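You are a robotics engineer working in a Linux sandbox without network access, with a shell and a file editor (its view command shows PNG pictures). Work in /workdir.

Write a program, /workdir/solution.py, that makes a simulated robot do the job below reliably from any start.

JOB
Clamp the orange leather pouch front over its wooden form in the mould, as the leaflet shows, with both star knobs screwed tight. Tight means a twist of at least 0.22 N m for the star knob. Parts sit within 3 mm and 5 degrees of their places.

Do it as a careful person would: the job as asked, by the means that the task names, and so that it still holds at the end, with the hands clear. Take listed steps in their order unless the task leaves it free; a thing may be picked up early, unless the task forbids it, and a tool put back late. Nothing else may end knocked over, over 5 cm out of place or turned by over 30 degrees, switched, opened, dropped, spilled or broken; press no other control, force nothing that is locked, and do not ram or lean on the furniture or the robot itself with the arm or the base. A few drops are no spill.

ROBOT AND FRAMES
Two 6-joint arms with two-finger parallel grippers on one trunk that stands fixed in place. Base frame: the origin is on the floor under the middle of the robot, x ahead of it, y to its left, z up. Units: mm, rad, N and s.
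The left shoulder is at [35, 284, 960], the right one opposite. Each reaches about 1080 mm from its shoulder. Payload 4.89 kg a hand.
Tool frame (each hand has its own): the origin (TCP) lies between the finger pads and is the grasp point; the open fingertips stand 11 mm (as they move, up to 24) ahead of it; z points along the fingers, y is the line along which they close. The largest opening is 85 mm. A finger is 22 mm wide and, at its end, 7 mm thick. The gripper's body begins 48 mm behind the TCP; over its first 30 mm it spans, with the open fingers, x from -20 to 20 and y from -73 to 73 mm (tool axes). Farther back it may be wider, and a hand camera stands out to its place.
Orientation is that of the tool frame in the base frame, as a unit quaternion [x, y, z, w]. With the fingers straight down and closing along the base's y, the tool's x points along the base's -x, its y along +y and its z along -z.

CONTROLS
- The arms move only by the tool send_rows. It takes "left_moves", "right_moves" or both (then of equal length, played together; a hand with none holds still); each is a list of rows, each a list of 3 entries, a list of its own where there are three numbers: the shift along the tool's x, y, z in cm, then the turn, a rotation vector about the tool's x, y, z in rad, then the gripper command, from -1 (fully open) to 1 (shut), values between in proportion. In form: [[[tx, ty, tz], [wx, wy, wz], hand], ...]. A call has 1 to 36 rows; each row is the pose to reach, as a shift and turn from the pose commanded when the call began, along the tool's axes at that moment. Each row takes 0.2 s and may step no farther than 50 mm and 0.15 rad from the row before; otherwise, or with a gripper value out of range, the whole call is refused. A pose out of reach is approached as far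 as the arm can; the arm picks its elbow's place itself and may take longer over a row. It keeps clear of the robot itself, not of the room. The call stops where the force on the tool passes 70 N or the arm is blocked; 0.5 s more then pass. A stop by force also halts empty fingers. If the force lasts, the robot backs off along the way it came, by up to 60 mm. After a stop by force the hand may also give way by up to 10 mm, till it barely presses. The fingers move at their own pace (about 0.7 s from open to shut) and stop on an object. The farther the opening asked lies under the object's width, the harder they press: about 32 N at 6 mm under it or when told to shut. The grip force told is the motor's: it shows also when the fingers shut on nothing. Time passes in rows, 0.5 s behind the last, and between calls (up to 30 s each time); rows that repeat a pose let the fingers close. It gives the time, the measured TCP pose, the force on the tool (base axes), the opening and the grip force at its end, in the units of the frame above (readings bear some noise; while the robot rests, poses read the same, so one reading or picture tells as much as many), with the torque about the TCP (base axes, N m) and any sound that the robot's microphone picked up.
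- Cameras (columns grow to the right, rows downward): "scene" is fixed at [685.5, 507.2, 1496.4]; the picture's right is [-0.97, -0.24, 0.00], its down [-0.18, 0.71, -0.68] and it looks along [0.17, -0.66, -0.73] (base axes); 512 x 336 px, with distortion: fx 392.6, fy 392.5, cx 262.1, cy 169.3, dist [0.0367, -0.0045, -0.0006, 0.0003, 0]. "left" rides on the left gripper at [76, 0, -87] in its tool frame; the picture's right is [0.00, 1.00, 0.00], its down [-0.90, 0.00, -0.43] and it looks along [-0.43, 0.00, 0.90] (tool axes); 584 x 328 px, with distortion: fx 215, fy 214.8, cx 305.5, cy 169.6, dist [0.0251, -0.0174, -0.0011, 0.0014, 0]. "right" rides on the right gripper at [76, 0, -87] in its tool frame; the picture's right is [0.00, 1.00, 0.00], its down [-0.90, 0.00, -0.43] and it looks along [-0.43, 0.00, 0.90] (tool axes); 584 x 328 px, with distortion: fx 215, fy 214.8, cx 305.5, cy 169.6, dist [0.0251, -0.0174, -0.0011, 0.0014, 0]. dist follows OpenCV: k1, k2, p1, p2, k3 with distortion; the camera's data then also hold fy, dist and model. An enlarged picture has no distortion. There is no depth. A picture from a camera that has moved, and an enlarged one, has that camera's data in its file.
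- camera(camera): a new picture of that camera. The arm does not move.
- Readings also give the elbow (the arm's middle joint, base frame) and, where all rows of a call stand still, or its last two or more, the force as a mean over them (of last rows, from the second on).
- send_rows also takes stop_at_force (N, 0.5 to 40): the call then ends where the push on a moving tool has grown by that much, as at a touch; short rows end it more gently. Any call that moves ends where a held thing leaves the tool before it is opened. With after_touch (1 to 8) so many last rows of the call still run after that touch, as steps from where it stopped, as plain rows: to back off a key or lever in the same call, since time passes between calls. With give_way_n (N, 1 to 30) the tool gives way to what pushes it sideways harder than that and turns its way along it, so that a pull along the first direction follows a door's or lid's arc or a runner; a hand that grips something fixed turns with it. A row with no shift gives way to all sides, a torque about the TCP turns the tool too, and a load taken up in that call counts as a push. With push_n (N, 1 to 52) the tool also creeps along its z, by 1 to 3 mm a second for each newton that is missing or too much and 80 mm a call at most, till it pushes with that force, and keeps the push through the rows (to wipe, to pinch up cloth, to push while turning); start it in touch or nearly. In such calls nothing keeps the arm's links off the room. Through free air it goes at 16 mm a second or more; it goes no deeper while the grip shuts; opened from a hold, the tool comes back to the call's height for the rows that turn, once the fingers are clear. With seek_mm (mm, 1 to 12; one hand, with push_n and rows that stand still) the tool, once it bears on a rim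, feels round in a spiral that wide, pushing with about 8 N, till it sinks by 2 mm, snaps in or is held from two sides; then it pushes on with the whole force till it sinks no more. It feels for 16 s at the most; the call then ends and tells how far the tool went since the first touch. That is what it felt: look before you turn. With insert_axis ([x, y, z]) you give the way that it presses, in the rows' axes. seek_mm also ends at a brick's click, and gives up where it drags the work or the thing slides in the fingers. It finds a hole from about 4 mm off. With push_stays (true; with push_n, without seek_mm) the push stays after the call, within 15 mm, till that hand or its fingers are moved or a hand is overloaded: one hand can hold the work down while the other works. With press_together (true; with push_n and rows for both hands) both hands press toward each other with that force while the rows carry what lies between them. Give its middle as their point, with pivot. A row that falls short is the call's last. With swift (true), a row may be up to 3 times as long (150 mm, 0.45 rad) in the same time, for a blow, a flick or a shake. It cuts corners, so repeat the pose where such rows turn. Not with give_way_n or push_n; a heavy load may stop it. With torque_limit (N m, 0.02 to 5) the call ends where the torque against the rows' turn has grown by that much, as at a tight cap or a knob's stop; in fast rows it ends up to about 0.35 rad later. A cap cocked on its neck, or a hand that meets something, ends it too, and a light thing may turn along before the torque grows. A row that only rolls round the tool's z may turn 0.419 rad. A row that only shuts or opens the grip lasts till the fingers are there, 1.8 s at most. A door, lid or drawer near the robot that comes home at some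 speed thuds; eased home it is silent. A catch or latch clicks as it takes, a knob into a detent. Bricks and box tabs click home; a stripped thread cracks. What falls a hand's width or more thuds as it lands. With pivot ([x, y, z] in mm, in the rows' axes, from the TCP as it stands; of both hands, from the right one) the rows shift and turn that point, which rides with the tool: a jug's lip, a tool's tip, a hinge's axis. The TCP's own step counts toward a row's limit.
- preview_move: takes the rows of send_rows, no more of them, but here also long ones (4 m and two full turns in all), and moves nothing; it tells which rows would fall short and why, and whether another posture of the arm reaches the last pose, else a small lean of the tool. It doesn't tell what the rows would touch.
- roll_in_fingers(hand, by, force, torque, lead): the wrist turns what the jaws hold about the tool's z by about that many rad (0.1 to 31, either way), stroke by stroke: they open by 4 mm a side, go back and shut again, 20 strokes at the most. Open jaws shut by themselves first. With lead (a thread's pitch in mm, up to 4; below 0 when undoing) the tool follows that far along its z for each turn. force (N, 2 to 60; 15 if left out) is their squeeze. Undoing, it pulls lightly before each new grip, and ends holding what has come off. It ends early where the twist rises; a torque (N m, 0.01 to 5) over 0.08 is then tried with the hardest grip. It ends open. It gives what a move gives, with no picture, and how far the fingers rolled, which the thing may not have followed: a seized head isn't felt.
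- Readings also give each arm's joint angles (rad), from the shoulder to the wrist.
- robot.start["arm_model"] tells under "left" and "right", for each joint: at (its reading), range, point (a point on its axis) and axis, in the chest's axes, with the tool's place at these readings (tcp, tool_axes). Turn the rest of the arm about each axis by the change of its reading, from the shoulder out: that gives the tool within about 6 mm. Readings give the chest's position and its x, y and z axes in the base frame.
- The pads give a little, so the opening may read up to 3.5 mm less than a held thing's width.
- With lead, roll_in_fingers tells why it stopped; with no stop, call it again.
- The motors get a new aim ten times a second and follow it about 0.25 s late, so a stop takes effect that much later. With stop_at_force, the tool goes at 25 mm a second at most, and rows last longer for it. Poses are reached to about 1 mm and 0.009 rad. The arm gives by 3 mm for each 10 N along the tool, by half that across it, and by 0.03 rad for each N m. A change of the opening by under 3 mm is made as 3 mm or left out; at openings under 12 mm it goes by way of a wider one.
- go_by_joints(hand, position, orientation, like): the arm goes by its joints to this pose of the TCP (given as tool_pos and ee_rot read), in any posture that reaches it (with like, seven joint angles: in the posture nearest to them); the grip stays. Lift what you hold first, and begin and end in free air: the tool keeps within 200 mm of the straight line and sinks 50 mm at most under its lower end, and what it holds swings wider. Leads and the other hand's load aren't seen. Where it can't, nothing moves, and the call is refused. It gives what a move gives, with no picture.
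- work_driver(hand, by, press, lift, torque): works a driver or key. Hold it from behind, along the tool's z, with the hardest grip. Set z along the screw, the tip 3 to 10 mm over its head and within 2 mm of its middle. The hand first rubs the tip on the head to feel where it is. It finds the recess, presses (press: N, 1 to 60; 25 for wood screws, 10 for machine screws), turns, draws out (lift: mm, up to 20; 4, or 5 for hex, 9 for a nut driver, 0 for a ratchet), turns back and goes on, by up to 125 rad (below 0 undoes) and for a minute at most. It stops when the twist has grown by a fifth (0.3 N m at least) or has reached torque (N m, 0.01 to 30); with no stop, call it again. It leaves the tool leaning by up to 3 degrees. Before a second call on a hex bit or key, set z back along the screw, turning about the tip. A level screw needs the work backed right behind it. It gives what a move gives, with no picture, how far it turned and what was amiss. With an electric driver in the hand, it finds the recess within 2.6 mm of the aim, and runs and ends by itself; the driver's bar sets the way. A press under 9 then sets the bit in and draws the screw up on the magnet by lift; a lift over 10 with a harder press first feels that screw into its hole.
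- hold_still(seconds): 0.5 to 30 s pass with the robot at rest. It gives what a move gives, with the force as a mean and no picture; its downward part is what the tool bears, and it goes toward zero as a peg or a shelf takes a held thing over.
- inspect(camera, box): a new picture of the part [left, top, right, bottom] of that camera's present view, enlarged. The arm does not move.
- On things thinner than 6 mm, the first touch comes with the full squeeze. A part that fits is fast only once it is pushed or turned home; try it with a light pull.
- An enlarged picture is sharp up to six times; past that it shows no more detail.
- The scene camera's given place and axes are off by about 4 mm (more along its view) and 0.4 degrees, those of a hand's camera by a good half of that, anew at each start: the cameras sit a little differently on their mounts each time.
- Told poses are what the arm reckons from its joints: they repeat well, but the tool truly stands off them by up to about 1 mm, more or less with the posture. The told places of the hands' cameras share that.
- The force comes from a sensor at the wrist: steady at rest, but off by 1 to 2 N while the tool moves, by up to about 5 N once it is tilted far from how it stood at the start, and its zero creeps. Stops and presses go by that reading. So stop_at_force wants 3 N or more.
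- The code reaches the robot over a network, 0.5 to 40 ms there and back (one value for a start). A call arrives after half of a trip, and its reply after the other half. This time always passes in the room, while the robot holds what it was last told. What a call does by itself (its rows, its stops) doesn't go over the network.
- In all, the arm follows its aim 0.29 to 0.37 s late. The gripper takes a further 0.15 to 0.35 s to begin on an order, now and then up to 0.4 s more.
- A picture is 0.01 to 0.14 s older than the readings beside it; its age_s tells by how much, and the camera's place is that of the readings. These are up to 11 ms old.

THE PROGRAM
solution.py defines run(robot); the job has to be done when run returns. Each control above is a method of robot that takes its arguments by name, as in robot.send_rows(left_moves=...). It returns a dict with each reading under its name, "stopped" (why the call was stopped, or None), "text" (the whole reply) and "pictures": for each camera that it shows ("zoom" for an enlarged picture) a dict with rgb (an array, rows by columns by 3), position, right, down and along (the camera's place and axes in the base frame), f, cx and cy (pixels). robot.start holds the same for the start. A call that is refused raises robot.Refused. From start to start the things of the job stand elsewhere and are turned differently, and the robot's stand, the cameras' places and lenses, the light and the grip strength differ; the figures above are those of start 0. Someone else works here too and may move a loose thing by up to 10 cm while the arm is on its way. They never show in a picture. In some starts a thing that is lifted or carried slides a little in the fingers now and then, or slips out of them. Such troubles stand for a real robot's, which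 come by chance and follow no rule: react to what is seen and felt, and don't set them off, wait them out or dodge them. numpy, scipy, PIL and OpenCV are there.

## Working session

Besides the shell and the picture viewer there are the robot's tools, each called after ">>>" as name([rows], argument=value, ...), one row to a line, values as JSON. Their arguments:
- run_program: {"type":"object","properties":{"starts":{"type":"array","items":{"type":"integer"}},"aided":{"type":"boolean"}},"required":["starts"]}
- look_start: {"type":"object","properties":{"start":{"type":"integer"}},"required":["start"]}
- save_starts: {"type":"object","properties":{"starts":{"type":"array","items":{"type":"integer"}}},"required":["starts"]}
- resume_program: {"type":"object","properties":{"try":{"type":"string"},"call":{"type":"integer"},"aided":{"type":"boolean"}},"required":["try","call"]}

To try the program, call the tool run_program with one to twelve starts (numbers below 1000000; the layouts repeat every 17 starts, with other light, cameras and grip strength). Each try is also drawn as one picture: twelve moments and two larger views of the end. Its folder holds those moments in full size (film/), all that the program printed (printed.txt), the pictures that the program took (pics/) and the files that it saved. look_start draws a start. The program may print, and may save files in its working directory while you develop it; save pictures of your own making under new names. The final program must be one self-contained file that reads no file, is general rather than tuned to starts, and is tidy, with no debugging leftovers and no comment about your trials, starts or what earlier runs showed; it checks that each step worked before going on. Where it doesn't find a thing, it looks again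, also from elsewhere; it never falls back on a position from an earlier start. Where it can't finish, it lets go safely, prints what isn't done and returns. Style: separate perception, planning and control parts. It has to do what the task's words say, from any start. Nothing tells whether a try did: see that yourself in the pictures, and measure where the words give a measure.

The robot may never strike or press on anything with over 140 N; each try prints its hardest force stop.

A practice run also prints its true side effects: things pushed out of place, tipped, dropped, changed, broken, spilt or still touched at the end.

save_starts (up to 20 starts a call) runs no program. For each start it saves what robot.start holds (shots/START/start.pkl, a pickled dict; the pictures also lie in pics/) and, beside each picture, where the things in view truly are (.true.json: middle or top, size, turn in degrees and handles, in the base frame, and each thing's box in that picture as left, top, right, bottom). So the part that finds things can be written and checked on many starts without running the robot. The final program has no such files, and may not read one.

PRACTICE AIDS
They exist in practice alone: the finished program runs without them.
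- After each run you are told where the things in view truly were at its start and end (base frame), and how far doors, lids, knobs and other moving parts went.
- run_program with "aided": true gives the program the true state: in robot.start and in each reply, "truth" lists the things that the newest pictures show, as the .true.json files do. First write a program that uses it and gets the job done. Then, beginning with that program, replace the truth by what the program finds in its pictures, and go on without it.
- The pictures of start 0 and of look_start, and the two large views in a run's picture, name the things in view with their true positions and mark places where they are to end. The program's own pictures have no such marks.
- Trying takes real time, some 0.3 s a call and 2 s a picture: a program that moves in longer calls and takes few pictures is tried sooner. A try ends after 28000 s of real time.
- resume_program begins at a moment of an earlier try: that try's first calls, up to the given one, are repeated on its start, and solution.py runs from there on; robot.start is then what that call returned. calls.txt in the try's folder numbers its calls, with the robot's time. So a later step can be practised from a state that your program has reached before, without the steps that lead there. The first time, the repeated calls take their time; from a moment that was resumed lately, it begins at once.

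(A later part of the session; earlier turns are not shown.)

```bash
cd /workdir; cat src/3_*.py src/4_*.py
```

```text
# ======================================================================================
# Planning
# ======================================================================================

JAW_MARGIN = 14.0  # how much wider than a part the jaws open round it
OTHER_SIDE = {"left": "right", "right": "left"}

# Places of the left hand: x, y, z, heading and lean.
VANTAGES = ((630, 200, 1130, 0.0, -0.2), (760, 300, 1060, 0.0, 0.1), (700, 170, 1080, -1.2, 0.0),
            (520, 260, 1100, 0.0, 0.1))
PARKING = (470, 430, 1020, 0.0, 0.0)

# How far an arm is stretched (1 is straight), its last joint's angle, and the two ends of its wrist link.
Posture = namedtuple("Posture", "stretch roll wrist")


def station(side, x, y, z, heading, lean):
    """A tool pose that is given for the left hand, mirrored for the right one."""
    sign = 1 if side == "left" else -1
    return level(x, sign * y, z, sign * heading) @ POINTING_DOWN @ turn(y=lean)


class Reach:
    """Closed-form reach of one arm, in the posture that it starts in."""

    MAX_STRETCH = 0.994
    ROLL_MARGIN = 0.12

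    def __init__(self, side, model, chest, tool):
        self.other_hand = station(OTHER_SIDE[side], *PARKING)[:2, 3]
        points, axes = apply(chest, model["point"]), np.array(model["axis"]) @ chest[:3, :3].T
        normal, fingers = axes[1], tool[:3, 2]
        self.shoulder = np.r_[points[0, :2], points[1, 2]]
        self.length = sum(np.linalg.norm(np.cross(points[b] - points[a], normal)) for a, b in ((1, 3), (3, 4)))
        self.side_offset = (points[5] - points[0]) @ normal
        self.hand_length = (tool[:3, 3] - points[5]) @ fingers
        self.wrist_offset = (tool[:3, 3] - points[4]) @ unit(np.cross(normal, fingers))
        self.roll_sign = np.sign(axes[6] @ fingers)
        self.roll_limit = min(np.abs(model["range"][6])) - self.ROLL_MARGIN
        self.roll_zero = 0.0
        self.roll_zero = model["at"][6] - self.posture(tool).roll

    def posture(self, tool):
        wrist = tool[:3, 3] - self.hand_length * tool[:3, 2] - self.shoulder
        bearing = math.atan2(wrist[1], wrist[0]) + math.acos(np.clip(self.side_offset / math.hypot(*wrist[:2]), -1, 1))
        normal = np.array([math.cos(bearing), math.sin(bearing), 0.0])
        link = unit(np.cross(normal, tool[:3, 2]))
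        forearm_end = wrist - self.side_offset * normal - self.wrist_offset * link
        roll = self.roll_sign * math.atan2(-link @ tool[:3, 1], link @ tool[:3, 0])
        return Posture(np.linalg.norm(forearm_end) / self.length, wrap(roll + self.roll_zero),
                       self.shoulder + [wrist, forearm_end + self.side_offset * normal])

    def allows(self, tool):
        """Whether the arm can take this pose with its wrist clear of the table and of the other, parked hand."""
        stretch, roll, wrist = self.posture(tool)
        return (stretch < self.MAX_STRETCH and abs(roll) < self.roll_limit and wrist[:, 2].min() > tool[2, 3] + 105
                and np.linalg.norm(wrist[:, :2] - self.other_hand, axis=1).min() > 270)

    def nearest(self, tool):
        """The pose, drawn towards the shoulder and rolled as far as needed to be within reach."""
        inward = np.r_[unit(self.shoulder[:2] - tool[:2, 3]), 0.0]
        for _ in range(100):
            stretch, roll, _ = self.posture(tool)
            if stretch >= self.MAX_STRETCH:
                tool = shift(*(4 * inward)) @ tool
            elif abs(roll) >= self.roll_limit:
                tool = tool @ turn(z=-0.05 * self.roll_sign * np.sign(roll))
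            else:
                break
        return tool

    def path(self, start, goal):
        """The straight way to goal, as a function of the share gone, and the angle turned on it.

        The hand rolls the way round that its last joint has room for.
        """
        step = inverse(start) @ goal
        tip_axis = np.cross((0, 0, 1), step[:3, 2])
        tip = unit(tip_axis) * math.atan2(np.linalg.norm(tip_axis), step[2, 2])
        roll = yaw_of(inverse(turn(*tip)) @ step)
        joint_roll = self.roll_sign * (self.posture(goal).roll - self.posture(start).roll)
        roll += math.tau * round((joint_roll - roll) / math.tau)

        def pose_at(share):
            return start @ shift(*(share * step[:3, 3])) @ turn(*(share * tip)) @ turn(z=share * roll)

        return pose_at, math.hypot(np.linalg.norm(tip), roll)


@dataclass(eq=False)
class Grip:
    pose: np.ndarray  # of the tool in the part's frame
    width: float
    cost: float
    fits_mould: bool = False  # whether it can put the part into its seat
    rest: np.ndarray = field(default_factory=shift)  # the part's pose as it is put down, over a level place


def grasp_pose(part, x, y, heading, lean):
    """The tool's pose in the part's frame; it leans about the line along which the jaws close."""
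    tips = shift(x, y, part.tip_height + 11 * abs(math.sin(lean)))
    return tips @ turn(z=heading) @ POINTING_DOWN @ turn(y=lean) @ shift(z=-tip_reach(part.grip_width))


def knob_grasp(pose, tool):
    """The tool's pose for turning a knob that stands at pose, with the heading that the tool has."""
    return pose @ grasp_pose(KNOB, 0, 0, yaw_of(tool @ inverse(POINTING_DOWN)) - yaw_of(pose), 0.0)


@cache
def top_grips(part):
    """Grips of a part from above. Upright ones in its middle are cheapest."""
    if part is KNOB:
        headings = [(k * math.pi / 6, 0.2 * (k % 2)) for k in range(12)]
    else:
        headings = [(0.0, 0.0), (math.pi, 0.0)]
    return [Grip(grasp_pose(part, x, y, heading, lean), part.grip_width, place_cost + heading_cost + 5 * abs(lean),
                 fits_mould=lean == 0 or part in (FORM, POUCH))
            for x, y, place_cost in part.grip_places for heading, heading_cost in headings
            for lean in (0.0, 0.2, -0.2, 0.4, -0.4)]


@cache
def end_grips():
    """Grips of the frame's end bars, for when a finger has no room beside the pouch."""
    return [Grip(grasp_pose(FRAME, x, 0, heading, lean), width, 3 + 5 * abs(lean))
            for x, width in ((-80, 50), (79, 52)) for heading in (math.pi / 2, -math.pi / 2) for lean in (0, 0.2, -0.2)]


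@cache
def head_grips():
    """Grips of a knob's head while it lies on its side: slanting ones stand it up, square ones only move it."""
    tips = shift(z=-6) @ POINTING_DOWN @ shift(z=-tip_reach(KNOB.grip_width))
    grips = []
    for k, flip in itertools.product(range(12), (shift(), HALF_TURN)):
        spin = turn(z=k * math.pi / 6)
        on_side = resting(KNOB, turn(y=-math.pi / 2) @ inverse(spin), 0.0)
        grips += [Grip(spin @ shift(z=KNOB_HEAD) @ turn(y=slant) @ tips @ flip, KNOB.grip_width, cost, rest=rest)
                  for slant, cost, rest in ((0.55, 0, shift()), (0.78, 0, shift()), (1.02, 0, shift()),
                                            (math.pi / 2, 3, on_side))]
    return grips


@cache
def boss_grips():
    """Slanting grips of a knob's boss, which lay it on its side when it stands on its head."""
    return [Grip(spin @ shift(-6, 0, 11) @ turn(y=slant) @ shift(11, 0, -tip_reach(BOSS_WIDTH)) @ flip, BOSS_WIDTH, 0.0,
                 rest=resting(KNOB, turn(y=math.pi / 2) @ inverse(spin), 0.0))
            for spin in (turn(z=k * math.pi / 3) for k in range(6))
            for slant in (0.55, 0.7) for flip in (shift(), HALF_TURN)]


def grips_for(part, pose):
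    """The grips of a part that lies so, and how often it has to be put down before it is upright."""
    if not is_toppled(part, pose):
        return top_grips(part) + (end_grips() if part is FRAME else []), 0
    return (head_grips(), 1) if tilt_of(pose) < 2.3 else (boss_grips(), 2)


@cache
def hand_points(opening):
    """Points all over the hand, in the tool frame."""
    points = np.vstack([(solid[:, None] + solid[None]).reshape(-1, 3) / 2 for solid in hand_solids(opening)])
    return np.unique(points, axis=0)


def hand_clearance(tool, opening, obstacles, floor):
    """How near the hand comes to the floor and to the obstacles, (part, pose) pairs, on its way down."""
    points = apply(tool, hand_points(opening))
    clearance = min(points[:, 2].min() - floor + 4, 10.0)
    points = np.vstack([points + (0, 0, height) for height in (0, 12, 24, 36)])
    for part, pose in obstacles:
        local = apply(inverse(pose), points)
        local = local[(np.abs(local - part.middle) < part.size / 2 + 10).all(1)]
        if len(local):
            clearance = min(clearance, *((local @ f[:, :3].T + f[:, 3]).max(1).min() for f in part.faces))
    return clearance


@dataclass
class Transfer:
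    side: str
    grip: Grip
    goal: np.ndarray
    cost: float
    into_mould: bool = False


class Planner:
    """Chooses hands, grips and resting places, given what lies where and which grips have been tried."""

    MAX_LEAN = 1.1
    MAX_ROLL_OF_JAWS = 0.85
    COLLISION_COST = 10.0

    def __init__(self, reaches, obstacles, bare, mat_z, carry_z, tried):
        self.reaches, self.obstacles, self.bare = reaches, obstacles, bare
        self.mat_z, self.carry_z, self.tried = mat_z, carry_z, tried

    def reach_cost(self, side, pose, grip):
        """The cost of holding a part at pose and at carrying height over it; infinite if that can't be done."""
        reach, tool = self.reaches[side], pose @ grip.pose
        if -tool[2, 2] < math.cos(self.MAX_LEAN) or abs(tool[2, 1]) > math.sin(self.MAX_ROLL_OF_JAWS):
            return math.inf
        over = raised(tool, max(self.carry_z - pose[2, 3], 0.0))
        if not (reach.allows(tool) and reach.allows(over)):
            return math.inf
        return 60 * max(reach.posture(over).stretch - 0.98, 0.0) + 3 * abs(tool[2, 1])

    def crowding(self, pose, grip):
        clearance = hand_clearance(pose @ grip.pose, grip.width + JAW_MARGIN, self.obstacles, self.mat_z)
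        return 0.5 * max(5 - clearance, 0.0) + self.COLLISION_COST * (clearance < 0)

    def transfers(self, pose, places, grips):
        """The ways for one hand to bring a part from pose to one of the places, cheapest first."""
        options = []
        for side, grip in itertools.product(self.reaches, grips):
            pick_cost = self.reach_cost(side, pose, grip)
            if pick_cost == math.inf:
                continue
            pick_cost += grip.cost + self.crowding(pose, grip) + 0.35 * self.tried[side, grip]
            for goal in (place @ grip.rest for place in places):
                cost = pick_cost + self.reach_cost(side, goal, grip)
                if cost < math.inf:
                    rolls = [self.reaches[side].posture(end @ grip.pose).roll for end in (pose, goal)]
                    rolling = 0.25 * abs(rolls[1] - rolls[0]) + 0.04 * (abs(rolls[0]) + abs(rolls[1]))
                    options.append(Transfer(side, grip, goal, cost + rolling))
        return sorted(options, key=lambda option: option.cost)

    def free_places(self, part):
        """Level poses at which the part and the fingers round it fit on the bare mat."""
        bare = self.bare.astype(np.uint8)
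        for obstacle in self.obstacles:
            cv2.fillConvexPoly(bare, ((footprint(*obstacle) - WORK_AREA[:2]) / MAP_CELL).round().astype(np.int32), 0)
        room = cv2.distanceTransform(bare, cv2.DIST_L2, 5) * MAP_CELL
        radius = max(part.size[1] / 2 + 10, part.grip_width / 2 + 26)
        spine = np.linspace(-1, 1, 7)[:, None] * (part.size[0] / 2 - 0.35 * part.size[1], 0, 0)
        cells = np.argwhere(room[::6, ::6] > radius)[:, ::-1] * 6 * MAP_CELL + WORK_AREA[:2]
        places = []
        for (x, y), k in itertools.product(cells, range(8)):
            pose = level(x, y, self.mat_z, k * math.pi / 4)
            columns, rows = ((apply(pose, spine)[:, :2] - WORK_AREA[:2]) / MAP_CELL).round().astype(int).T
            if room[rows.clip(0, room.shape[0] - 1), columns.clip(0, room.shape[1] - 1)].min() > radius:
                places.append(pose)
        return places

    def relays(self, part, pose, seat):
        """Some of the best transfers to free places on the mat, on the way to the seat and handy for both arms."""
        def remoteness(place):
            detour = flat_distance(place, pose) + flat_distance(place, seat)
            return 0.3 * detour + max(np.linalg.norm(place[:3, 3] - r.shoulder) for r in self.reaches.values())

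        places = sorted(self.free_places(part), key=remoteness)
        spread = np.unique((np.linspace(0, 1, 60) ** 2 * len(places)).astype(int))[:-1]
        best = {}
        for option in self.transfers(pose, [places[k] for k in spread], grips_for(part, pose)[0]):
            best.setdefault(option.goal.tobytes(), option)
        for option in best.values():
            option.cost += self.crowding(option.goal, option.grip) + 0.004 * remoteness(option.goal)
        return sorted(best.values(), key=lambda option: option.cost)

    def route(self, part, pose, seats, stops):
        """The first transfer of the best way to a seat with so many stops on the mat, or None.

        Its cost is that of the whole way.
        """
        grips, turnings = grips_for(part, pose)
        if stops < turnings:
            return None
        if stops == 0:
            direct = self.transfers(pose, seats, [grip for grip in grips if grip.fits_mould])
            return replace(direct[0], into_mould=True) if direct else None
        ways = (replace(first, cost=first.cost + onward.cost)
                for first in self.relays(part, pose, seats[0])[:40 // stops ** 2]
                if (onward := self.route(part, first.goal, seats, stops - 1)))
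        return min(itertools.islice(ways, 12 // stops ** 2), key=lambda way: way.cost, default=None)

    def next_transfer(self, part, pose, seats, least_stops):
        """What brings the part to one of the seats, or nearer to that; None if nothing does."""
        least_stops = max(least_stops, grips_for(part, pose)[1])
        ways = [self.route(part, pose, seats, least_stops)]
        if ways[0] is None or ways[0].cost > self.COLLISION_COST:
            ways.append(self.route(part, pose, seats, least_stops + 1))
        return min(filter(None, ways), key=lambda way: way.cost, default=None)

# ======================================================================================
# Control
# ======================================================================================


class Setback(Exception):
    """A step did not work out; it can be tried afresh."""


class Arm:
    """One arm with its gripper and its camera."""

    MAX_ROWS = 34

    def __init__(self, robot, side):
        self.robot, self.side = robot, side
        start = robot.start
        self._read(start)
        self.aim = self.pose
        self.jaws = -1.0
        chest = make_pose(start["chest position"], np.transpose(start["chest axes"]))
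        self.reach = Reach(side, start["arm_model"][side], chest, self.pose)
        self.lens = start["pictures"][side]
        self.told_mount = inverse(self.pose) @ camera_pose(self.lens)
        self.mount = self.told_mount

    def _read(self, reply):
        side = self.side
        self.pose = make_pose(reply[f"{side}_tool_pos"], Rotation.from_quat(reply[f"{side}_ee_rot"]).as_matrix())
        self.opening = reply[f"{side}_finger_gap"]
        self.force = np.array(reply[f"{side}_ft_force"])
        self.torque = np.array(reply[f"{side}_wrist_torque"])
        self.stopped = reply["stopped"]

    def _send(self, poses, **options):
        """Play the poses as rows. After a stop the arm's aim is where it has got to."""
        steps = [inverse(self.aim) @ pose for pose in poses]
        rows = [[(step[:3, 3] / 10).tolist(), rotation_of(step).tolist(), self.jaws] for step in steps]
        self._read(self.robot.send_rows(**{f"{self.side}_moves": rows}, **options))
        self.aim = self.pose if self.stopped or "push_n" in options else poses[-1]
        if self.stopped and "left the tool" in self.stopped and self.jaws > 0.99:
            raise Setback("the part slipped out of the fingers")

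    def move(self, goal, speed=180.0, turn_speed=0.45):
        """Go to goal through free air, easing in and out."""
        pose_at, angle = self.reach.path(self.aim, goal)
        length = distance(self.aim, goal)
        rows = max(length / speed, angle / turn_speed) / 0.2
        legs = max(1, math.ceil(max(rows / (self.MAX_ROWS - 4), angle / 3.0)))
        count = math.ceil(rows / legs) + 2
        ramp = np.minimum(np.minimum(np.arange(count) + 1, count - np.arange(count)), 2.0)
        for leg in range(legs):
            shares = (leg + np.r_[np.cumsum(ramp) / ramp.sum(), 1.0]) / legs
            self._send([pose_at(share) for share in shares])
            if self.stopped:
                raise Setback(f"the {self.side} hand was stopped on its way")
        if distance(self.pose, goal) > 10 or angle_between(self.pose, goal) > 0.06:
            self.aim = self.pose
            raise Setback(f"the {self.side} hand fell short of its pose")
        if length > 50:
            # Rows count from the robot's own aim, which readings show only through the joints' scatter.
            self.aim = self.reach.path(goal, self.pose)[0](0.25)

    def feel_towards(self, goal, force):
        """Go slowly towards goal; tells whether the tool met something on the way."""
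        start, way = self.aim, goal[:3, 3] - self.aim[:3, 3]
        pose_at, angle = self.reach.path(start, goal)
        count = min(max(1, math.ceil(distance(start, goal) / 3), math.ceil(angle / 0.015)), self.MAX_ROWS)
        self._send([pose_at((k + 1) / count) for k in range(count)], stop_at_force=force)
        if self.stopped and "on the row's line" in self.stopped:
            self.aim = pose_at((self.pose[:3, 3] - start[:3, 3]) @ way / (way @ way + 1e-9))
        return bool(self.stopped)

    def seek_down(self, force, radius):
        """Feel round in a spiral for the way down, then push on."""
        down = (self.aim[:3, :3].T @ (0, 0, -1)).tolist()
        self._send([self.aim] * 4, push_n=force, seek_mm=radius, insert_axis=down)

    def set_opening(self, opening):
        self.jaws = float(np.clip(1 - 2 * opening / FULL_OPENING, -1, 1))
        self._send([self.aim] * 2)

    def open_wide(self):
        if self.jaws > -1:
            self.set_opening(FULL_OPENING)

    def grips_something(self):
        return self.jaws > 0.99 and self.opening > 6

    def holds(self, width):
        return self.grips_something() and abs(self.opening - width) < 4.5

    def rise_to(self, z):
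        if self.aim[2, 3] < z - 1:
            self.move(self.reach.nearest(raised(self.aim, z - self.aim[2, 3])), speed=120.0)

    def screw(self, angle, torque):
        """Turn what is between the jaws down its thread; tells whether the torque was reached."""
        self._read(self.robot.roll_in_fingers(hand=self.side, by=angle, torque=torque,
                                              lead=math.copysign(THREAD_PITCH, angle)))
        tight = "torque asked for" in (self.stopped or "")
        self.aim, self.jaws = self.pose, 1 - 2 * self.opening / FULL_OPENING
        if self.opening < KNOB.grip_width + 8:
            self.set_opening(KNOB.grip_width + JAW_MARGIN)
        return tight

    def picture(self, points=None, margin=12.0):
        """The camera's whole view, or the view enlarged round points with a margin in mm."""
        limits = np.array(self.lens["rgb"].shape[1::-1])
        low, high = np.zeros(2), limits
        if points is not None:
            local = apply(inverse(self.pose @ self.mount), points)
            depth = np.maximum(local[:, 2:], 20.0)
            pixels = (self.lens["cx"], self.lens["cy"]) + self.lens["f"] * local[:, :2] / depth
            border = self.lens["f"] * margin / depth
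            low = np.clip((pixels - border).min(0), 0, limits - limits // 6)
            high = np.clip((pixels + border).max(0), low + limits // 6, limits)
        shot = self.robot.inspect(camera=self.side, box=[int(v) for v in (*low, *high)])["pictures"]["zoom"]
        tool = camera_pose(shot) @ inverse(self.told_mount)
        return View(shot, tool @ self.mount, tool, self.opening)

    def picture_of(self, part, pose, margin=18.0):
        return self.picture(apply(pose, part.corners), margin)

    def calibrate(self):
        """Find the camera's true place on the hand, unless that is known. The jaws must be fully open."""
        if self.mount is self.told_mount:
            mount = measure_mount(self.picture_of(OPEN_PADS, self.pose, margin=8.0))
            self.mount = self.mount if mount is None else mount
```

```bash
cd /workdir; cat src/5_*.py
```

```text
# ======================================================================================
# What lies where
# ======================================================================================

PART_COUNTS = {FRAME: 1, POUCH: 1, FORM: 1, KNOB: 2}
TRAVEL_HEIGHT = 115.0  # of the TCP over the mat while the hand is empty
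CARRY_MARGIN = 16.0    # how far a carried part passes over the highest thing on the mat


@dataclass(eq=False)
class Thing:
    part: Part
    pose: np.ndarray


class Scene:
    """What has been seen of the mat, the mould and the parts."""

    def __init__(self):
        self.mat_z = self.mat = self.bare = self.base = None
        self.loose = []    # things that lie about
        self.mounted = []  # parts that sit in the mould, from the bottom up
        self.knobs = {}    # for each stud with a knob on it, the knob's pose on the base

    def unmounted(self):
        return [part for part in SEATS if part not in self.mounted]

    def missing(self, part):
        in_mould = len(self.knobs) if part is KNOB else self.mounted.count(part)
        return PART_COUNTS[part] - in_mould - sum(thing.part is part for thing in self.loose)

    def is_complete(self):
        return not any(self.missing(part) for part in PART_COUNTS)

    def things(self, base, without=None):
        """All that is on the base or lies about, as (part, pose) pairs, with the base at this pose."""
        on_base = [*((STUD, stud) for stud in STUDS), *((part, SEATS[part]) for part in self.mounted),
                   *((KNOB, pose) for pose in self.knobs.values())]
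        loose = [(thing.part, thing.pose) for thing in self.loose if thing is not without]
        return [(part, base @ pose) for part, pose in on_base] + loose

    def obstacles(self, without):
        (x, y), heading = far_edge(self.mat)
        return [(LEAFLET, level(x, y, self.mat_z, heading)), (BASE, self.base), *self.things(self.base, without)]

    def carry_z(self, without=None):
        return CARRY_MARGIN + max(height_range(*thing)[1] for thing in self.things(self.base, without))

    def travel_z(self):
        return max(self.mat_z + TRAVEL_HEIGHT, self.carry_z() + 25)

    def is_known(self, part, pose):
        middle = apply(pose, part.middle)
        return any(other is part and np.linalg.norm(apply(there, part.middle) - middle) < 20
                   for other, there in self.things(self.base))

    def is_on_mould(self, thing):
        return lies_on_base(thing.part, thing.pose, self.base)

    def record(self, part, pose):
        """Note a part that has been seen: on a stud, in its seat or loose."""
        on_base = inverse(self.base) @ pose
        studs = [k for k, stud in enumerate(STUDS) if sits_on_stud(on_base, stud)]
        if part is KNOB and FRAME in self.mounted and studs:
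            self.knobs[studs[0]] = levelled(on_base)
        elif part in self.unmounted()[:1] and sits_in_seat(part, pose, self.base):
            self.mounted.append(part)
        else:
            self.loose.append(Thing(part, pose))

    def locate_mould(self, view, guesses, span=6.0):
        """Measure the mould near one of the guesses; tells whether that worked.

        Once the frame hides the base, the mould is known by the frame.
        """
        framed = FRAME in self.mounted
        part, seat, freedom = (FRAME, SEATS[FRAME], LYING_ANYHOW) if framed else (BASE, shift(), LYING_FLAT)
        for reach in (span, 2.5):
            covers = upper_solids(self.things(guesses[0]), guesses[0] @ seat, part)
            hidden = view.gripper | view.mask(covers, margin=reach / 2 + 0.5)
            fit = best_fit(view, part, [guess @ seat for guess in guesses], freedom, hidden, reach)
            guesses = [fit.pose @ inverse(seat)]
        x, y, z = guesses[0][:3, 3]
        if not is_convincing(view, part, fit, hidden) or (self.base is not None and abs(z - self.mat_z) > 8):
            return False
        if not framed:
            self.mat_z = z
        self.base = level(x, y, self.mat_z, yaw_of(fit.pose))
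        return True


# ======================================================================================
# The job
# ======================================================================================

HOVER_HEIGHT = 54.0    # of a part's underside over the mat before it goes into the mould
THREAD_HEIGHT = 39.5   # of a knob's underside over the mat: below this it is on the thread,
CLAMP_HEIGHT = 36.5    # below this it can bear on the frame,
SNUG_HEIGHT = 34.6     # and here it is just short of pressing on it
TIGHTENING_TORQUE = 0.4
MAX_SETBACKS = 40


@dataclass
class Load:
    """A part in a hand."""

    arm: Arm
    part: Part
    width: float
    held: np.ndarray    # its pose in the tool frame
    origin: np.ndarray  # where it lay

    @property
    def pose(self):
        return self.arm.pose @ self.held


class Job:
    """Takes the leaflet's steps in their order, and each afresh where it goes wrong."""

    def __init__(self, robot):
        self.mishaps = (Setback, robot.Refused)
        self.arms = {side: Arm(robot, side) for side in OTHER_SIDE}
        self.scene = Scene()
        self.load = None
        self.tried = Counter()  # how often each way of handling a part has been tried in the present step
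        # One knob tightened alone would rock the frame up at its other end: (stud, whether to tighten).
        self.screwing = [(0, False), (1, True), (0, True), (1, True)]

    # ---- getting about ----

    def rise(self, arm):
        if self.scene.base is not None:
            arm.rise_to(self.scene.travel_z())

    def travel(self, arm, goal):
        self.rise(arm)
        arm.open_wide()
        arm.move(arm.reach.nearest(goal), speed=220.0, turn_speed=0.65)

    def go_over(self, arm, tool, extra_height=0.0):
        behind = tool @ shift(z=-50)
        self.travel(arm, raised(behind, max(self.scene.travel_z() + extra_height - behind[2, 3], 0.0)))

    def park(self, arm):
        goal = station(arm.side, *PARKING)
        if distance(arm.aim, goal) > 10:
            self.travel(arm, goal)

    def take_arm(self, side):
        self.park(self.arms[OTHER_SIDE[side]])
        return self.arms[side]

    # ---- looking ----

    def survey(self):
        """Look over the mat from one vantage after another till the mould and all parts are found."""
        scene, mould_found = self.scene, False
        scene.loose = []
        for vantage in VANTAGES:
            for arm in sorted(self.arms.values(), key=lambda arm: abs(arm.aim[1, 3])):
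                self.travel(arm, station(arm.side, *vantage))
                arm.calibrate()
            views = {arm: arm.picture() for arm in self.arms.values()}
            if scene.base is None:
                scene.mat_z = find_mat_height(*views.values())
                scene.mat = mat_outline(bare_mat(views.values(), scene.mat_z))
            if scene.mat is not None and not mould_found:
                mould_found = any(self.find_mould(arm, view) for arm, view in views.items())
            if scene.base is not None:
                scene.bare = bare_mat(views.values(), scene.mat_z)
                for part in filter(scene.missing, PART_COUNTS):
                    self.find_part(views, part)
                if scene.is_complete() and (mould_found or any(map(scene.is_on_mould, scene.loose))):
                    return
        if scene.base is None:
            raise Setback("the mould base is not to be seen")

    def find_part(self, views, part):
        """Search the views for the missing parts of one kind."""
        scene = self.scene
        sightings = [(100 * rank + flat_distance(guess, arm.pose), arm, guess) for arm, view in views.items()
                     for rank, guess in enumerate(spot(view, part, scene.mat_z, scene.mat, beyond=110)[:6])]
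        for _, arm, guess in sorted(sightings, key=lambda sighting: sighting[0]):
            if scene.missing(part) and not scene.is_known(part, guess):
                pose = measure_lying(arm.picture_of(part, guess), part, guess, scene.mat_z)
                if pose is not None and not scene.is_known(part, pose):
                    scene.record(part, pose)

    def find_mould(self, arm, view):
        """Search the view for the mould; tells whether it was found."""
        scene = self.scene
        part, seat, ignore = BASE, shift(), (WOOD, LEATHER)
        if FRAME in scene.mounted:
            part, seat, ignore = FRAME, SEATS[FRAME], (DARK,)
        for guess in spot(view, part, scene.mat_z + seat[2, 3], scene.mat, beyond=0, ignore=ignore)[:3]:
            guesses = turned_variants(BASE, guess @ inverse(seat))
            if scene.base is not None:
                guesses = [min(guesses, key=lambda pose: angle_between(pose, scene.base))]
            if scene.locate_mould(arm.picture_of(BASE, guesses[0]), guesses, span=9):
                return True
        return False

    def look_at_mould(self, arm, tool):
        """Measure the mould afresh from over this tool pose, and make sure of the part on top."""
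        scene, before = self.scene, self.scene.base
        self.go_over(arm, tool, extra_height=20)
        view = arm.picture_of(BASE, before)
        found = scene.locate_mould(view, [before] if scene.mounted else turned_variants(BASE, before))
        if not found and not self.find_mould(arm, arm.picture()):
            self.survey()
        if not found or angle_between(scene.base, before) > 0.1:
            raise Setback("the mould is no longer where it was")
        if scene.mounted and FRAME not in scene.mounted:
            self.confirm_seat(view, scene.mounted.pop())

    def confirm_seat(self, view, part):
        scene = self.scene
        pose = measure_lying(view, part, scene.base @ SEATS[part], scene.mat_z)
        if pose is not None:
            scene.record(part, pose)
        if part not in scene.mounted:
            raise Setback(f"the {part.name} does not sit in its place")

    def look_at_thing(self, arm, thing):
        """Measure a loose thing afresh, and search round about if it has gone from its place."""
        part, before = thing.part, thing.pose
        pose = measure_lying(arm.picture_of(part, before), part, before, self.scene.mat_z)
        if pose is None:
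            self.scene.loose.remove(thing)
            self.find_part({arm: arm.picture()}, part)
            raise Setback(f"the {part.name} is no longer where it was")
        thing.pose = nearest_alike(part, pose, before)
        if distance(thing.pose, before) > (4 if self.scene.is_on_mould(thing) else 12) or angle_between(thing.pose, before) > 0.15:
            raise Setback(f"the {part.name} lies otherwise than it did")

    def see_in_hand(self, arm, part, expected):
        held = measure_held(arm.picture_of(part, arm.pose @ expected), part, expected)
        if held is None:
            raise Setback(f"the {part.name} is not to be seen in the fingers")
        return held

    # ---- carrying ----

    def choose(self, part, seats):
        """A loose part of this kind and its next transfer. What lies on the mould is put aside first."""
        scene, plans = self.scene, []
        things = [thing for thing in scene.loose if thing.part is part]
        if not things:
            raise Setback(f"the {part.name} is not to be seen")
        reaches = {side: arm.reach for side, arm in self.arms.items()}
        in_the_way = list(filter(scene.is_on_mould, things))
        for thing in in_the_way or things:
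            planner = Planner(reaches, scene.obstacles(thing), scene.bare, scene.mat_z, scene.carry_z(thing), self.tried)
            if transfer := planner.next_transfer(part, thing.pose, seats, least_stops=1 if in_the_way else 0):
                plans.append((thing, transfer))
        if not plans:
            scene.loose = [thing for thing in scene.loose if thing.part is not part]
            raise Setback(f"the {part.name} is out of reach")
        return min(plans, key=lambda plan: (not plan[1].into_mould, plan[1].cost))

    def reach_round(self, arm, part, tool, width):
        """Bring the open fingers down round a part that has just been measured."""
        arm.set_opening(width + JAW_MARGIN)
        arm.move(raised(tool, 32), speed=80.0)
        if arm.feel_towards(tool, force=8):
            if distance(arm.pose, tool) > 4:
                raise Setback(f"the fingers met something on the way down to the {part.name}")
            arm.move(raised(arm.aim, 1.5))

    def pick_up(self, arm, thing, grip):
        part = thing.part
        self.go_over(arm, thing.pose @ grip.pose)
        self.look_at_thing(arm, thing)
        self.reach_round(arm, part, thing.pose @ grip.pose, grip.width)
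        pose = arm.pose @ self.see_in_hand(arm, part, inverse(arm.pose) @ thing.pose)
        error = (pose @ grip.pose)[:3, 3] - arm.pose[:3, 3]
        if np.linalg.norm(error) > 9:
            raise Setback(f"the {part.name} is not between the fingers")
        if np.linalg.norm(error) > 2.5:
            arm.feel_towards(shift(*error) @ arm.aim, force=8)
        arm.set_opening(0)
        if not arm.holds(grip.width):
            raise Setback(f"the fingers did not get hold of the {part.name}")
        self.scene.loose.remove(thing)
        self.load = Load(arm, part, grip.width, inverse(arm.pose) @ pose, pose)
        if self.scene.is_on_mould(thing):
            self.ease_off_mould()
        self.lift()
        self.check_load()

    def ease_off_mould(self):
        """Raise the load gently, its lower end first, so that it does not bind on a stud."""
        load, arm = self.load, self.load.arm
        righted = righting(load.part, load.pose, 0.1) @ arm.aim
        if arm.feel_towards(righted, force=9) or arm.feel_towards(raised(righted, 30), force=9):
            self.set_down()
            raise Setback(f"the {load.part.name} is caught on the mould")

    def check_load(self):
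        load = self.load
        if not load.arm.holds(load.width):
            raise Setback(f"the {load.part.name} slipped in the fingers")
        load.held = self.see_in_hand(load.arm, load.part, load.held)

    def lift(self):
        load = self.load
        load.arm.rise_to(load.arm.aim[2, 3] + self.scene.carry_z() - height_range(load.part, load.pose)[0])

    def carry_over(self, goal):
        """Carry the load till it hangs over goal, clear of all that lies about."""
        load = self.load
        self.lift()
        load.arm.move(load.arm.reach.nearest(resting(load.part, goal, self.scene.carry_z()) @ inverse(load.held)))

    def let_go(self, margin=JAW_MARGIN):
        arm, self.load = self.load.arm, None
        arm.set_opening(arm.opening + margin + 1)

    def set_down(self):
        """Lower the load straight down till it bears on something, and let go of it."""
        load = self.load
        height = height_range(load.part, load.pose)[0] - self.scene.mat_z
        load.arm.feel_towards(raised(load.arm.aim, -height - MAT_THICKNESS - 6), force=5)
        self.scene.loose.append(Thing(load.part, load.pose))
        self.let_go()
        self.rise(load.arm)

    def fetch(self, part, seats):
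        """Pick a part up for one of the seats, after any stops on the mat that it needs; gives that seat."""
        scene = self.scene
        for _ in range(5):
            thing, transfer = self.choose(part, [scene.base @ seat for seat in seats])
            arm, grip = self.take_arm(transfer.side), transfer.grip
            self.tried[arm.side, grip] += 1
            if transfer.into_mould:
                seat = inverse(scene.base) @ transfer.goal
                self.look_at_mould(arm, transfer.goal @ grip.pose)
                self.pick_up(arm, thing, grip)
                return seat
            self.pick_up(arm, thing, grip)
            self.carry_over(transfer.goal)
            self.check_load()
            self.carry_over(transfer.goal)
            self.set_down()
        raise Setback(f"the {part.name} comes no nearer to the mould")

    # ---- assembling ----

    def lower_into_mould(self, seat, home, deep_enough):
        """Lower the load onto its seat till its underside is at height home or it bears on something.

        It has found its way in once it is below deep_enough; both heights count from the mat.
        """
        load, arm = self.load, self.load.arm

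        def tool_at(height):
            return raised(self.scene.base @ seat, height - seat[2, 3]) @ inverse(load.held)

        def is_in():
            return load.pose[2, 3] - self.scene.mat_z <= deep_enough

        for _ in range(2):
            arm.move(tool_at(HOVER_HEIGHT + 4), speed=60.0)
            self.check_load()
            arm.move(tool_at(HOVER_HEIGHT - 2), speed=60.0)
            arm.feel_towards(tool_at(home), force=6)
            if not is_in():
                arm.seek_down(force=10, radius=4)
            if is_in():
                return
            arm.rise_to(tool_at(HOVER_HEIGHT + 4)[2, 3])
        raise Setback(f"the {load.part.name} did not go in")

    def mount(self, part):
        seat = self.fetch(part, [SEATS[part]])
        arm = self.load.arm
        self.carry_over(self.scene.base @ seat)
        if part is FRAME:
            # The inner finger has no room beside the pouch, so the frame slides down its studs by itself.
            self.lower_into_mould(seat, home=STUD_TOP - 5, deep_enough=STUD_TOP - 2.5)
            self.let_go(margin=6)
        else:
            self.lower_into_mould(seat, home=BASE_TOP - 3, deep_enough=BASE_TOP + 4)
            self.let_go()
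        self.go_over(arm, arm.aim, extra_height=20)
        self.confirm_seat(arm.picture_of(part, self.scene.base @ seat), part)

    def aim_at_stud(self, seat):
        """The knob's seat, set right by where its stud stands; the frame has some play on the studs."""
        load, arm, base = self.load, self.load.arm, self.scene.base
        aside = shift(*(-19 * (base @ seat @ inverse(load.held))[:3, 0]))
        self.carry_over(aside @ base @ seat)
        arm.move(aside @ raised(base @ seat, HOVER_HEIGHT + 2 - seat[2, 3]) @ inverse(load.held), speed=60.0)
        guess = base @ shift(*seat[:2, 3])
        stud = measure_stud(arm.picture_of(STUD, guess, margin=8.0), guess, placed(KNOB, load.pose))
        if stud is None:
            raise Setback("the stud is not where it should be")
        return shift(*(inverse(guess) @ stud)[:2, 3]) @ seat

    def set_knob(self, stud):
        seat = self.fetch(KNOB, [STUDS[stud] @ level(0, 0, KNOB_SEAT, k * math.pi / 6) for k in range(12)])
        self.lower_into_mould(self.aim_at_stud(seat), home=KNOB_SEAT, deep_enough=STUD_TOP - 3)
        self.scene.knobs[stud] = levelled(inverse(self.scene.base) @ self.load.pose)
        self.let_go()

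    def go_to_knob(self, stud):
        """Have a hand stand open round the knob on this stud; gives its arm."""
        scene = self.scene
        tools = {arm: knob_grasp(scene.base @ scene.knobs[stud], arm.aim) for arm in self.arms.values()}
        for arm, tool in tools.items():
            if distance(arm.aim, tool) < 20:
                return arm
        arm = self.take_arm(min(tools, key=lambda arm: arm.reach.posture(tools[arm]).stretch).side)
        self.look_at_mould(arm, tools[arm])
        guess = scene.base @ scene.knobs.pop(stud)
        pose = measure_lying(arm.picture_of(KNOB, guess), KNOB, guess, scene.mat_z)
        if pose is not None:
            scene.record(KNOB, pose)
        if stud not in scene.knobs:
            raise Setback("the star knob is not on its stud")
        self.reach_round(arm, KNOB, knob_grasp(scene.base @ scene.knobs[stud], arm.aim), KNOB.grip_width)
        return arm

    def centre_on_knob(self, arm, stud):
        """Bring the open hand in line with the knob between its fingers; gives the knob's height."""
        scene = self.scene
        expected = scene.base @ scene.knobs[stud]
        held = measure_turned_knob(arm.picture_of(KNOB, expected), inverse(arm.pose) @ expected)
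        if held is None:
            raise Setback("the star knob is not to be seen in the fingers")
        pose = levelled(arm.pose @ held @ shift(z=KNOB_HEAD)) @ shift(z=-KNOB_HEAD)
        scene.knobs[stud] = inverse(scene.base) @ pose
        goal = knob_grasp(pose, arm.aim)
        if flat_distance(arm.pose, goal) > 0.9 or distance(arm.pose, goal) > 2 or angle_between(arm.pose, goal) > 0.025:
            arm.move(goal, speed=60.0)
        return pose[2, 3] - scene.mat_z

    def screw_knob(self, stud, tighten):
        """Run a knob down its stud till it is snug, or screw it tight."""
        scene, arm = self.scene, self.go_to_knob(stud)
        height, tight = self.centre_on_knob(arm, stud), False
        for _ in range(6):
            if height < CLAMP_HEIGHT if tight else (not tighten and height < SNUG_HEIGHT + 1):
                self.screwing.pop(0)
                return
            if tight:
                arm.screw(-math.tau, TIGHTENING_TORQUE)
                raise Setback("the star knob jams before it is down")
            to_go = math.inf if tighten else height - SNUG_HEIGHT
            tight = arm.screw(min(to_go / THREAD_PITCH * math.tau, 31.0), TIGHTENING_TORQUE)
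            before, height = height, self.centre_on_knob(arm, stud)
            if not tight and height > max(THREAD_HEIGHT, before - 1):
                scene.loose.append(Thing(KNOB, scene.base @ scene.knobs.pop(stud)))
                raise Setback("the star knob does not take its thread")
        raise Setback("the star knob does not get tight")

    # ---- the whole ----

    def next_step(self):
        if self.scene.unmounted():
            return partial(self.mount, self.scene.unmounted()[0])
        if not self.screwing:
            return None
        stud, tighten = self.screwing[0]
        return partial(self.screw_knob, stud, tighten) if stud in self.scene.knobs else partial(self.set_knob, stud)

    def clear_hands(self):
        """Leave both hands open, empty and clear of the work; a part in a hand goes back to where it lay."""
        if load := self.load:
            load.arm.set_opening(0)
            if load.arm.grips_something():
                with contextlib.suppress(*self.mishaps):
                    self.carry_over(load.origin)
            if load.arm.grips_something():
                self.set_down()
            self.load = None
        for arm in self.arms.values():
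            if arm.jaws > 0.99:
                arm.set_opening(arm.opening + 10)
            self.rise(arm)

    def carry_out(self):
        for _ in range(MAX_SETBACKS):
            try:
                self.clear_hands()
                if not self.scene.is_complete():
                    self.survey()
                while step := self.next_step():
                    step()
                    self.tried.clear()
                return
            except self.mishaps as setback:
                print(f"Setback: {setback}.")

    def withdraw(self):
        for step in (self.clear_hands, *(partial(self.park, arm) for arm in self.arms.values())):
            with contextlib.suppress(*self.mishaps):
                step()

    def undone(self):
        loose_knobs = len({stud for stud, _ in self.screwing})
        return ([f"the {part.name} is not in the mould" for part in self.scene.unmounted()]
                + [f"{loose_knobs} of the 2 star knobs not screwed tight"] * bool(loose_knobs))


def run(robot):
    job = Job(robot)
    job.carry_out()
    job.withdraw()
    if job.undone():
        print(f"Not done: {'; '.join(job.undone())}.")
    else:
        print("Done: the pouch front is clamped over its form and both star knobs are tight.")
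```

```bash
cd /workdir; cat dev/harness.py dev/ed.py; ls dev runs | head -100
```

```text
# ------------------------------ development harness (not part of the final program) ------------------------------
import pickle as _pk, time as _tm, traceback as _tb
_LOG = []
_STATE = {'clock': 0.0, 'n': 0}
def _ps(p):
    if p is None: return 'None'
    return '(%.1f %.1f %.1f yaw %.1f tilt %.1f)' % (*p[:3, 3], np.degrees(yaw_of(p)), np.degrees(tilt_of(p)))
def _say(*a):
    _print('[%3d %6.1f]' % (_STATE['n'], _STATE['clock']), *a, file=_FILE, flush=True)
_FILE = open('log.txt', 'w'); _print = print
def print(*a, **k):
    _say(*a); _print('[%d]' % _STATE['n'], *a)
def _pack(r):
    r = dict(r)
    if r.get('pictures'):
        r['pictures'] = {k: dict(v, rgb=cv2.imencode('.png', np.ascontiguousarray(v['rgb']))[1]) for k, v in r['pictures'].items()}
    return r
class _Rec:
    def __init__(s, robot):
        s._r = robot; s.start = robot.start; s.Refused = robot.Refused
        _LOG.append(('start', {}, _pack(robot.start)))
    def __getattr__(s, name):
        f = getattr(s._r, name)
        def g(**kw):
            try:
                r = f(**kw)
            except s.Refused as e:
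                _LOG.append((name, kw, str(e))); _say('REFUSED', name, e); raise
            _LOG.append((name, kw, _pack(r)))
            _STATE['n'] += 1; _STATE['clock'] = r.get('clock', _STATE['clock'])
            extra = [l for l in r['text'].split('\n') if l.strip() and not l.startswith(('left_', 'right_', 'chest', 'clock')) and 'joints allow' not in l]
            if name not in ('inspect', 'camera') and (r['stopped'] or extra):
                side = kw.get('hand') or ('left' if 'left_moves' in kw else 'right')
                _say('   ~', name, side, r[side + '_tool_pos'], 'F', r[side + '_ft_force'], 'T', r[side + '_wrist_torque'], 'gap', r[side + '_finger_gap'], [e.replace('the force on the tool changed by as much as was asked', 'TOUCH').split('; the commanded')[0][:110] for e in extra] or r['stopped'])
            return r
        return g
def _wrap(owner, name, show):
    f = owner[name] if isinstance(owner, dict) else getattr(owner, name)
    def g(*a, **k):
        r = f(*a, **k)
        t = show(r, *a, **k)
        if t: _say(t)
        return r
    if isinstance(owner, dict): owner[name] = g
    else: setattr(owner, name, g)
_VIEWS = []
def _keep(tag, view, things):
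    _VIEWS.append((tag, _STATE['n'], view.camera, view.tool, [(p.name, q) for p, q in things]))
def _ml(r, view, part, guess, *a, **k):
    _keep('lying', view, [(part, guess), (part, r)])
    return '  lying %s guess %s -> %s' % (part.name, _ps(guess), _ps(r))
def _mh(r, view, part, expected, *a, **k):
    _keep('held', view, [(part, view.tool @ expected), (part, None if r is None else view.tool @ r)])
    if r is None: return '  held %s None' % part.name
    d = inverse(expected) @ r
    return '  held %s tool-in-part %s change %s rot %s' % (part.name, inverse(r)[:3, 3].round(1), d[:3, 3].round(1), np.degrees(rotation_of(d)).round(1))
def _lm(r, job, view, guesses, *a, **k):
    _keep('mould', view, [(BASE, guesses[0]), (BASE, job.base if r else None)])
    return '  mould %s %s' % (r, _ps(job.base))
def _ms(r, view, guess, *a, **k):
    _keep('stud', view, [(STUD, guess), (STUD, r)])
    return '  stud %s -> %s' % (_ps(guess), _ps(r))
_G = globals()
_wrap(_G, 'measure_lying', _ml); _wrap(_G, 'measure_held', _mh); _wrap(_G, 'measure_stud', _ms)
_wrap(_G, 'measure_mount', lambda r, v: '  mount %s' % (None if r is None else r[:3, 3].round(1)))
_wrap(_G, 'find_mat_height', lambda r, *a: '  mat height %.1f' % r)
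_wrap(Scene, 'locate_mould', _lm)
def _mk(r, view, expected):
    _keep('knob', view, [(KNOB, view.tool @ expected), (KNOB, None if r is None else view.tool @ r)])
    return '  knob %s in tool %s' % (_ps(None if r is None else view.tool @ r), None if r is None else r[:3, 3].round(1))
_wrap(_G, 'measure_turned_knob', _mk)
_wrap(Job, 'choose', lambda r, job, part, *a, **k: 'PLAN %s %s into_mould=%s cost %.2f grasp %s lean %.2f goal %s' % (part.name, r[1].side, r[1].into_mould, r[1].cost, r[1].grip.pose[:3, 3].round(0), math.pi - tilt_of(r[0].pose @ r[1].grip.pose), _ps(r[1].goal)))
def _ft(r, arm, goal, *a, **k):
    job = _STATE['job']
    if job.load:
        return '  felt %s: part in base frame %s F %s' % (r, _ps(inverse(job.scene.base) @ job.load.pose), arm.force)
_wrap(Arm, 'feel_towards', _ft)
_wrap(Arm, 'seek_down', lambda r, arm, *a, **k: _ft('seek', arm, None))
_wrap(Job, '__init__', lambda r, job, *a: _STATE.update(job=job))
MAX_SETBACKS = 16
_run = run
def run(robot):
    t = _tm.process_time()
    try:
        _run(_Rec(robot))
    except Exception:
        _tb.print_exc(file=__import__('sys').stdout)
    _say('END cpu %.1f' % (_tm.process_time() - t))
    _pk.dump({'log': _LOG, 'views': _VIEWS}, open('rec.pkl', 'wb'))
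P1,P2,P3,P4,P5=[f'/workdir/src/{n}.py' for n in('1_parts','2_perception','3_planning','4_control','5_job')]
H='/workdir/dev/harness.py'
def sub(p,a,b,c=1):
    s=open(p).read(); assert a in s,(p,a); open(p,'w').write(s.replace(a,b) if c==0 else s.replace(a,b,c))
def cut(p,a,b,new):
    s=open(p).read(); i=s.index(a); j=s.index(b,i) if b else len(s); open(p,'w').write(s[:i]+new+s[j:])
dev:
calls.py
col.py
dv.py
ed.py
exp5.pkl
exp7.pkl
exp_drops.py
exp_fast.py
exp_frame.py
exp_knobslip.py
exp_topple.py
exp_torque.py
geo.py
geo2.py
geo3.py
geo4.pkl
geo4.py
geo4fit.pkl
geo4fit2.pkl
harness.py
lib0.py
mont.py
mounts.pkl
reach.py
rec.py
t1.py
t2.py
t3.py
t4.py
t5.py
t6.py
t7.py
t8.py
t9.py

runs:
002_start0
003_start4
004_start4
005_start4
006_start4
007_start4
008_start10
008_start4
008_start6
009_start0
010_start6
011_start10
012_start0
012_start1
013_start19
013_start20
013_start22
013_start24
013_start25
013_start26
013_start28
013_start29
013_start30
013_start31
013_start32
013_start33
014_start0
014_start19
014_start22
014_start26
014_start29
014_start31
014_start4
015_start1
015_start10
015_start20
015_start24
015_start25
015_start28
015_start30
015_start6
016_start1
016_start10
016_start11
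016_start13
016_start15
016_start16
016_start2
016_start3
016_start5
016_start6
016_start7
016_start8
017_start1
017_start10
017_start11
017_start16
017_start2
017_start20
017_start24
017_start25
017_start28
017_start30
```

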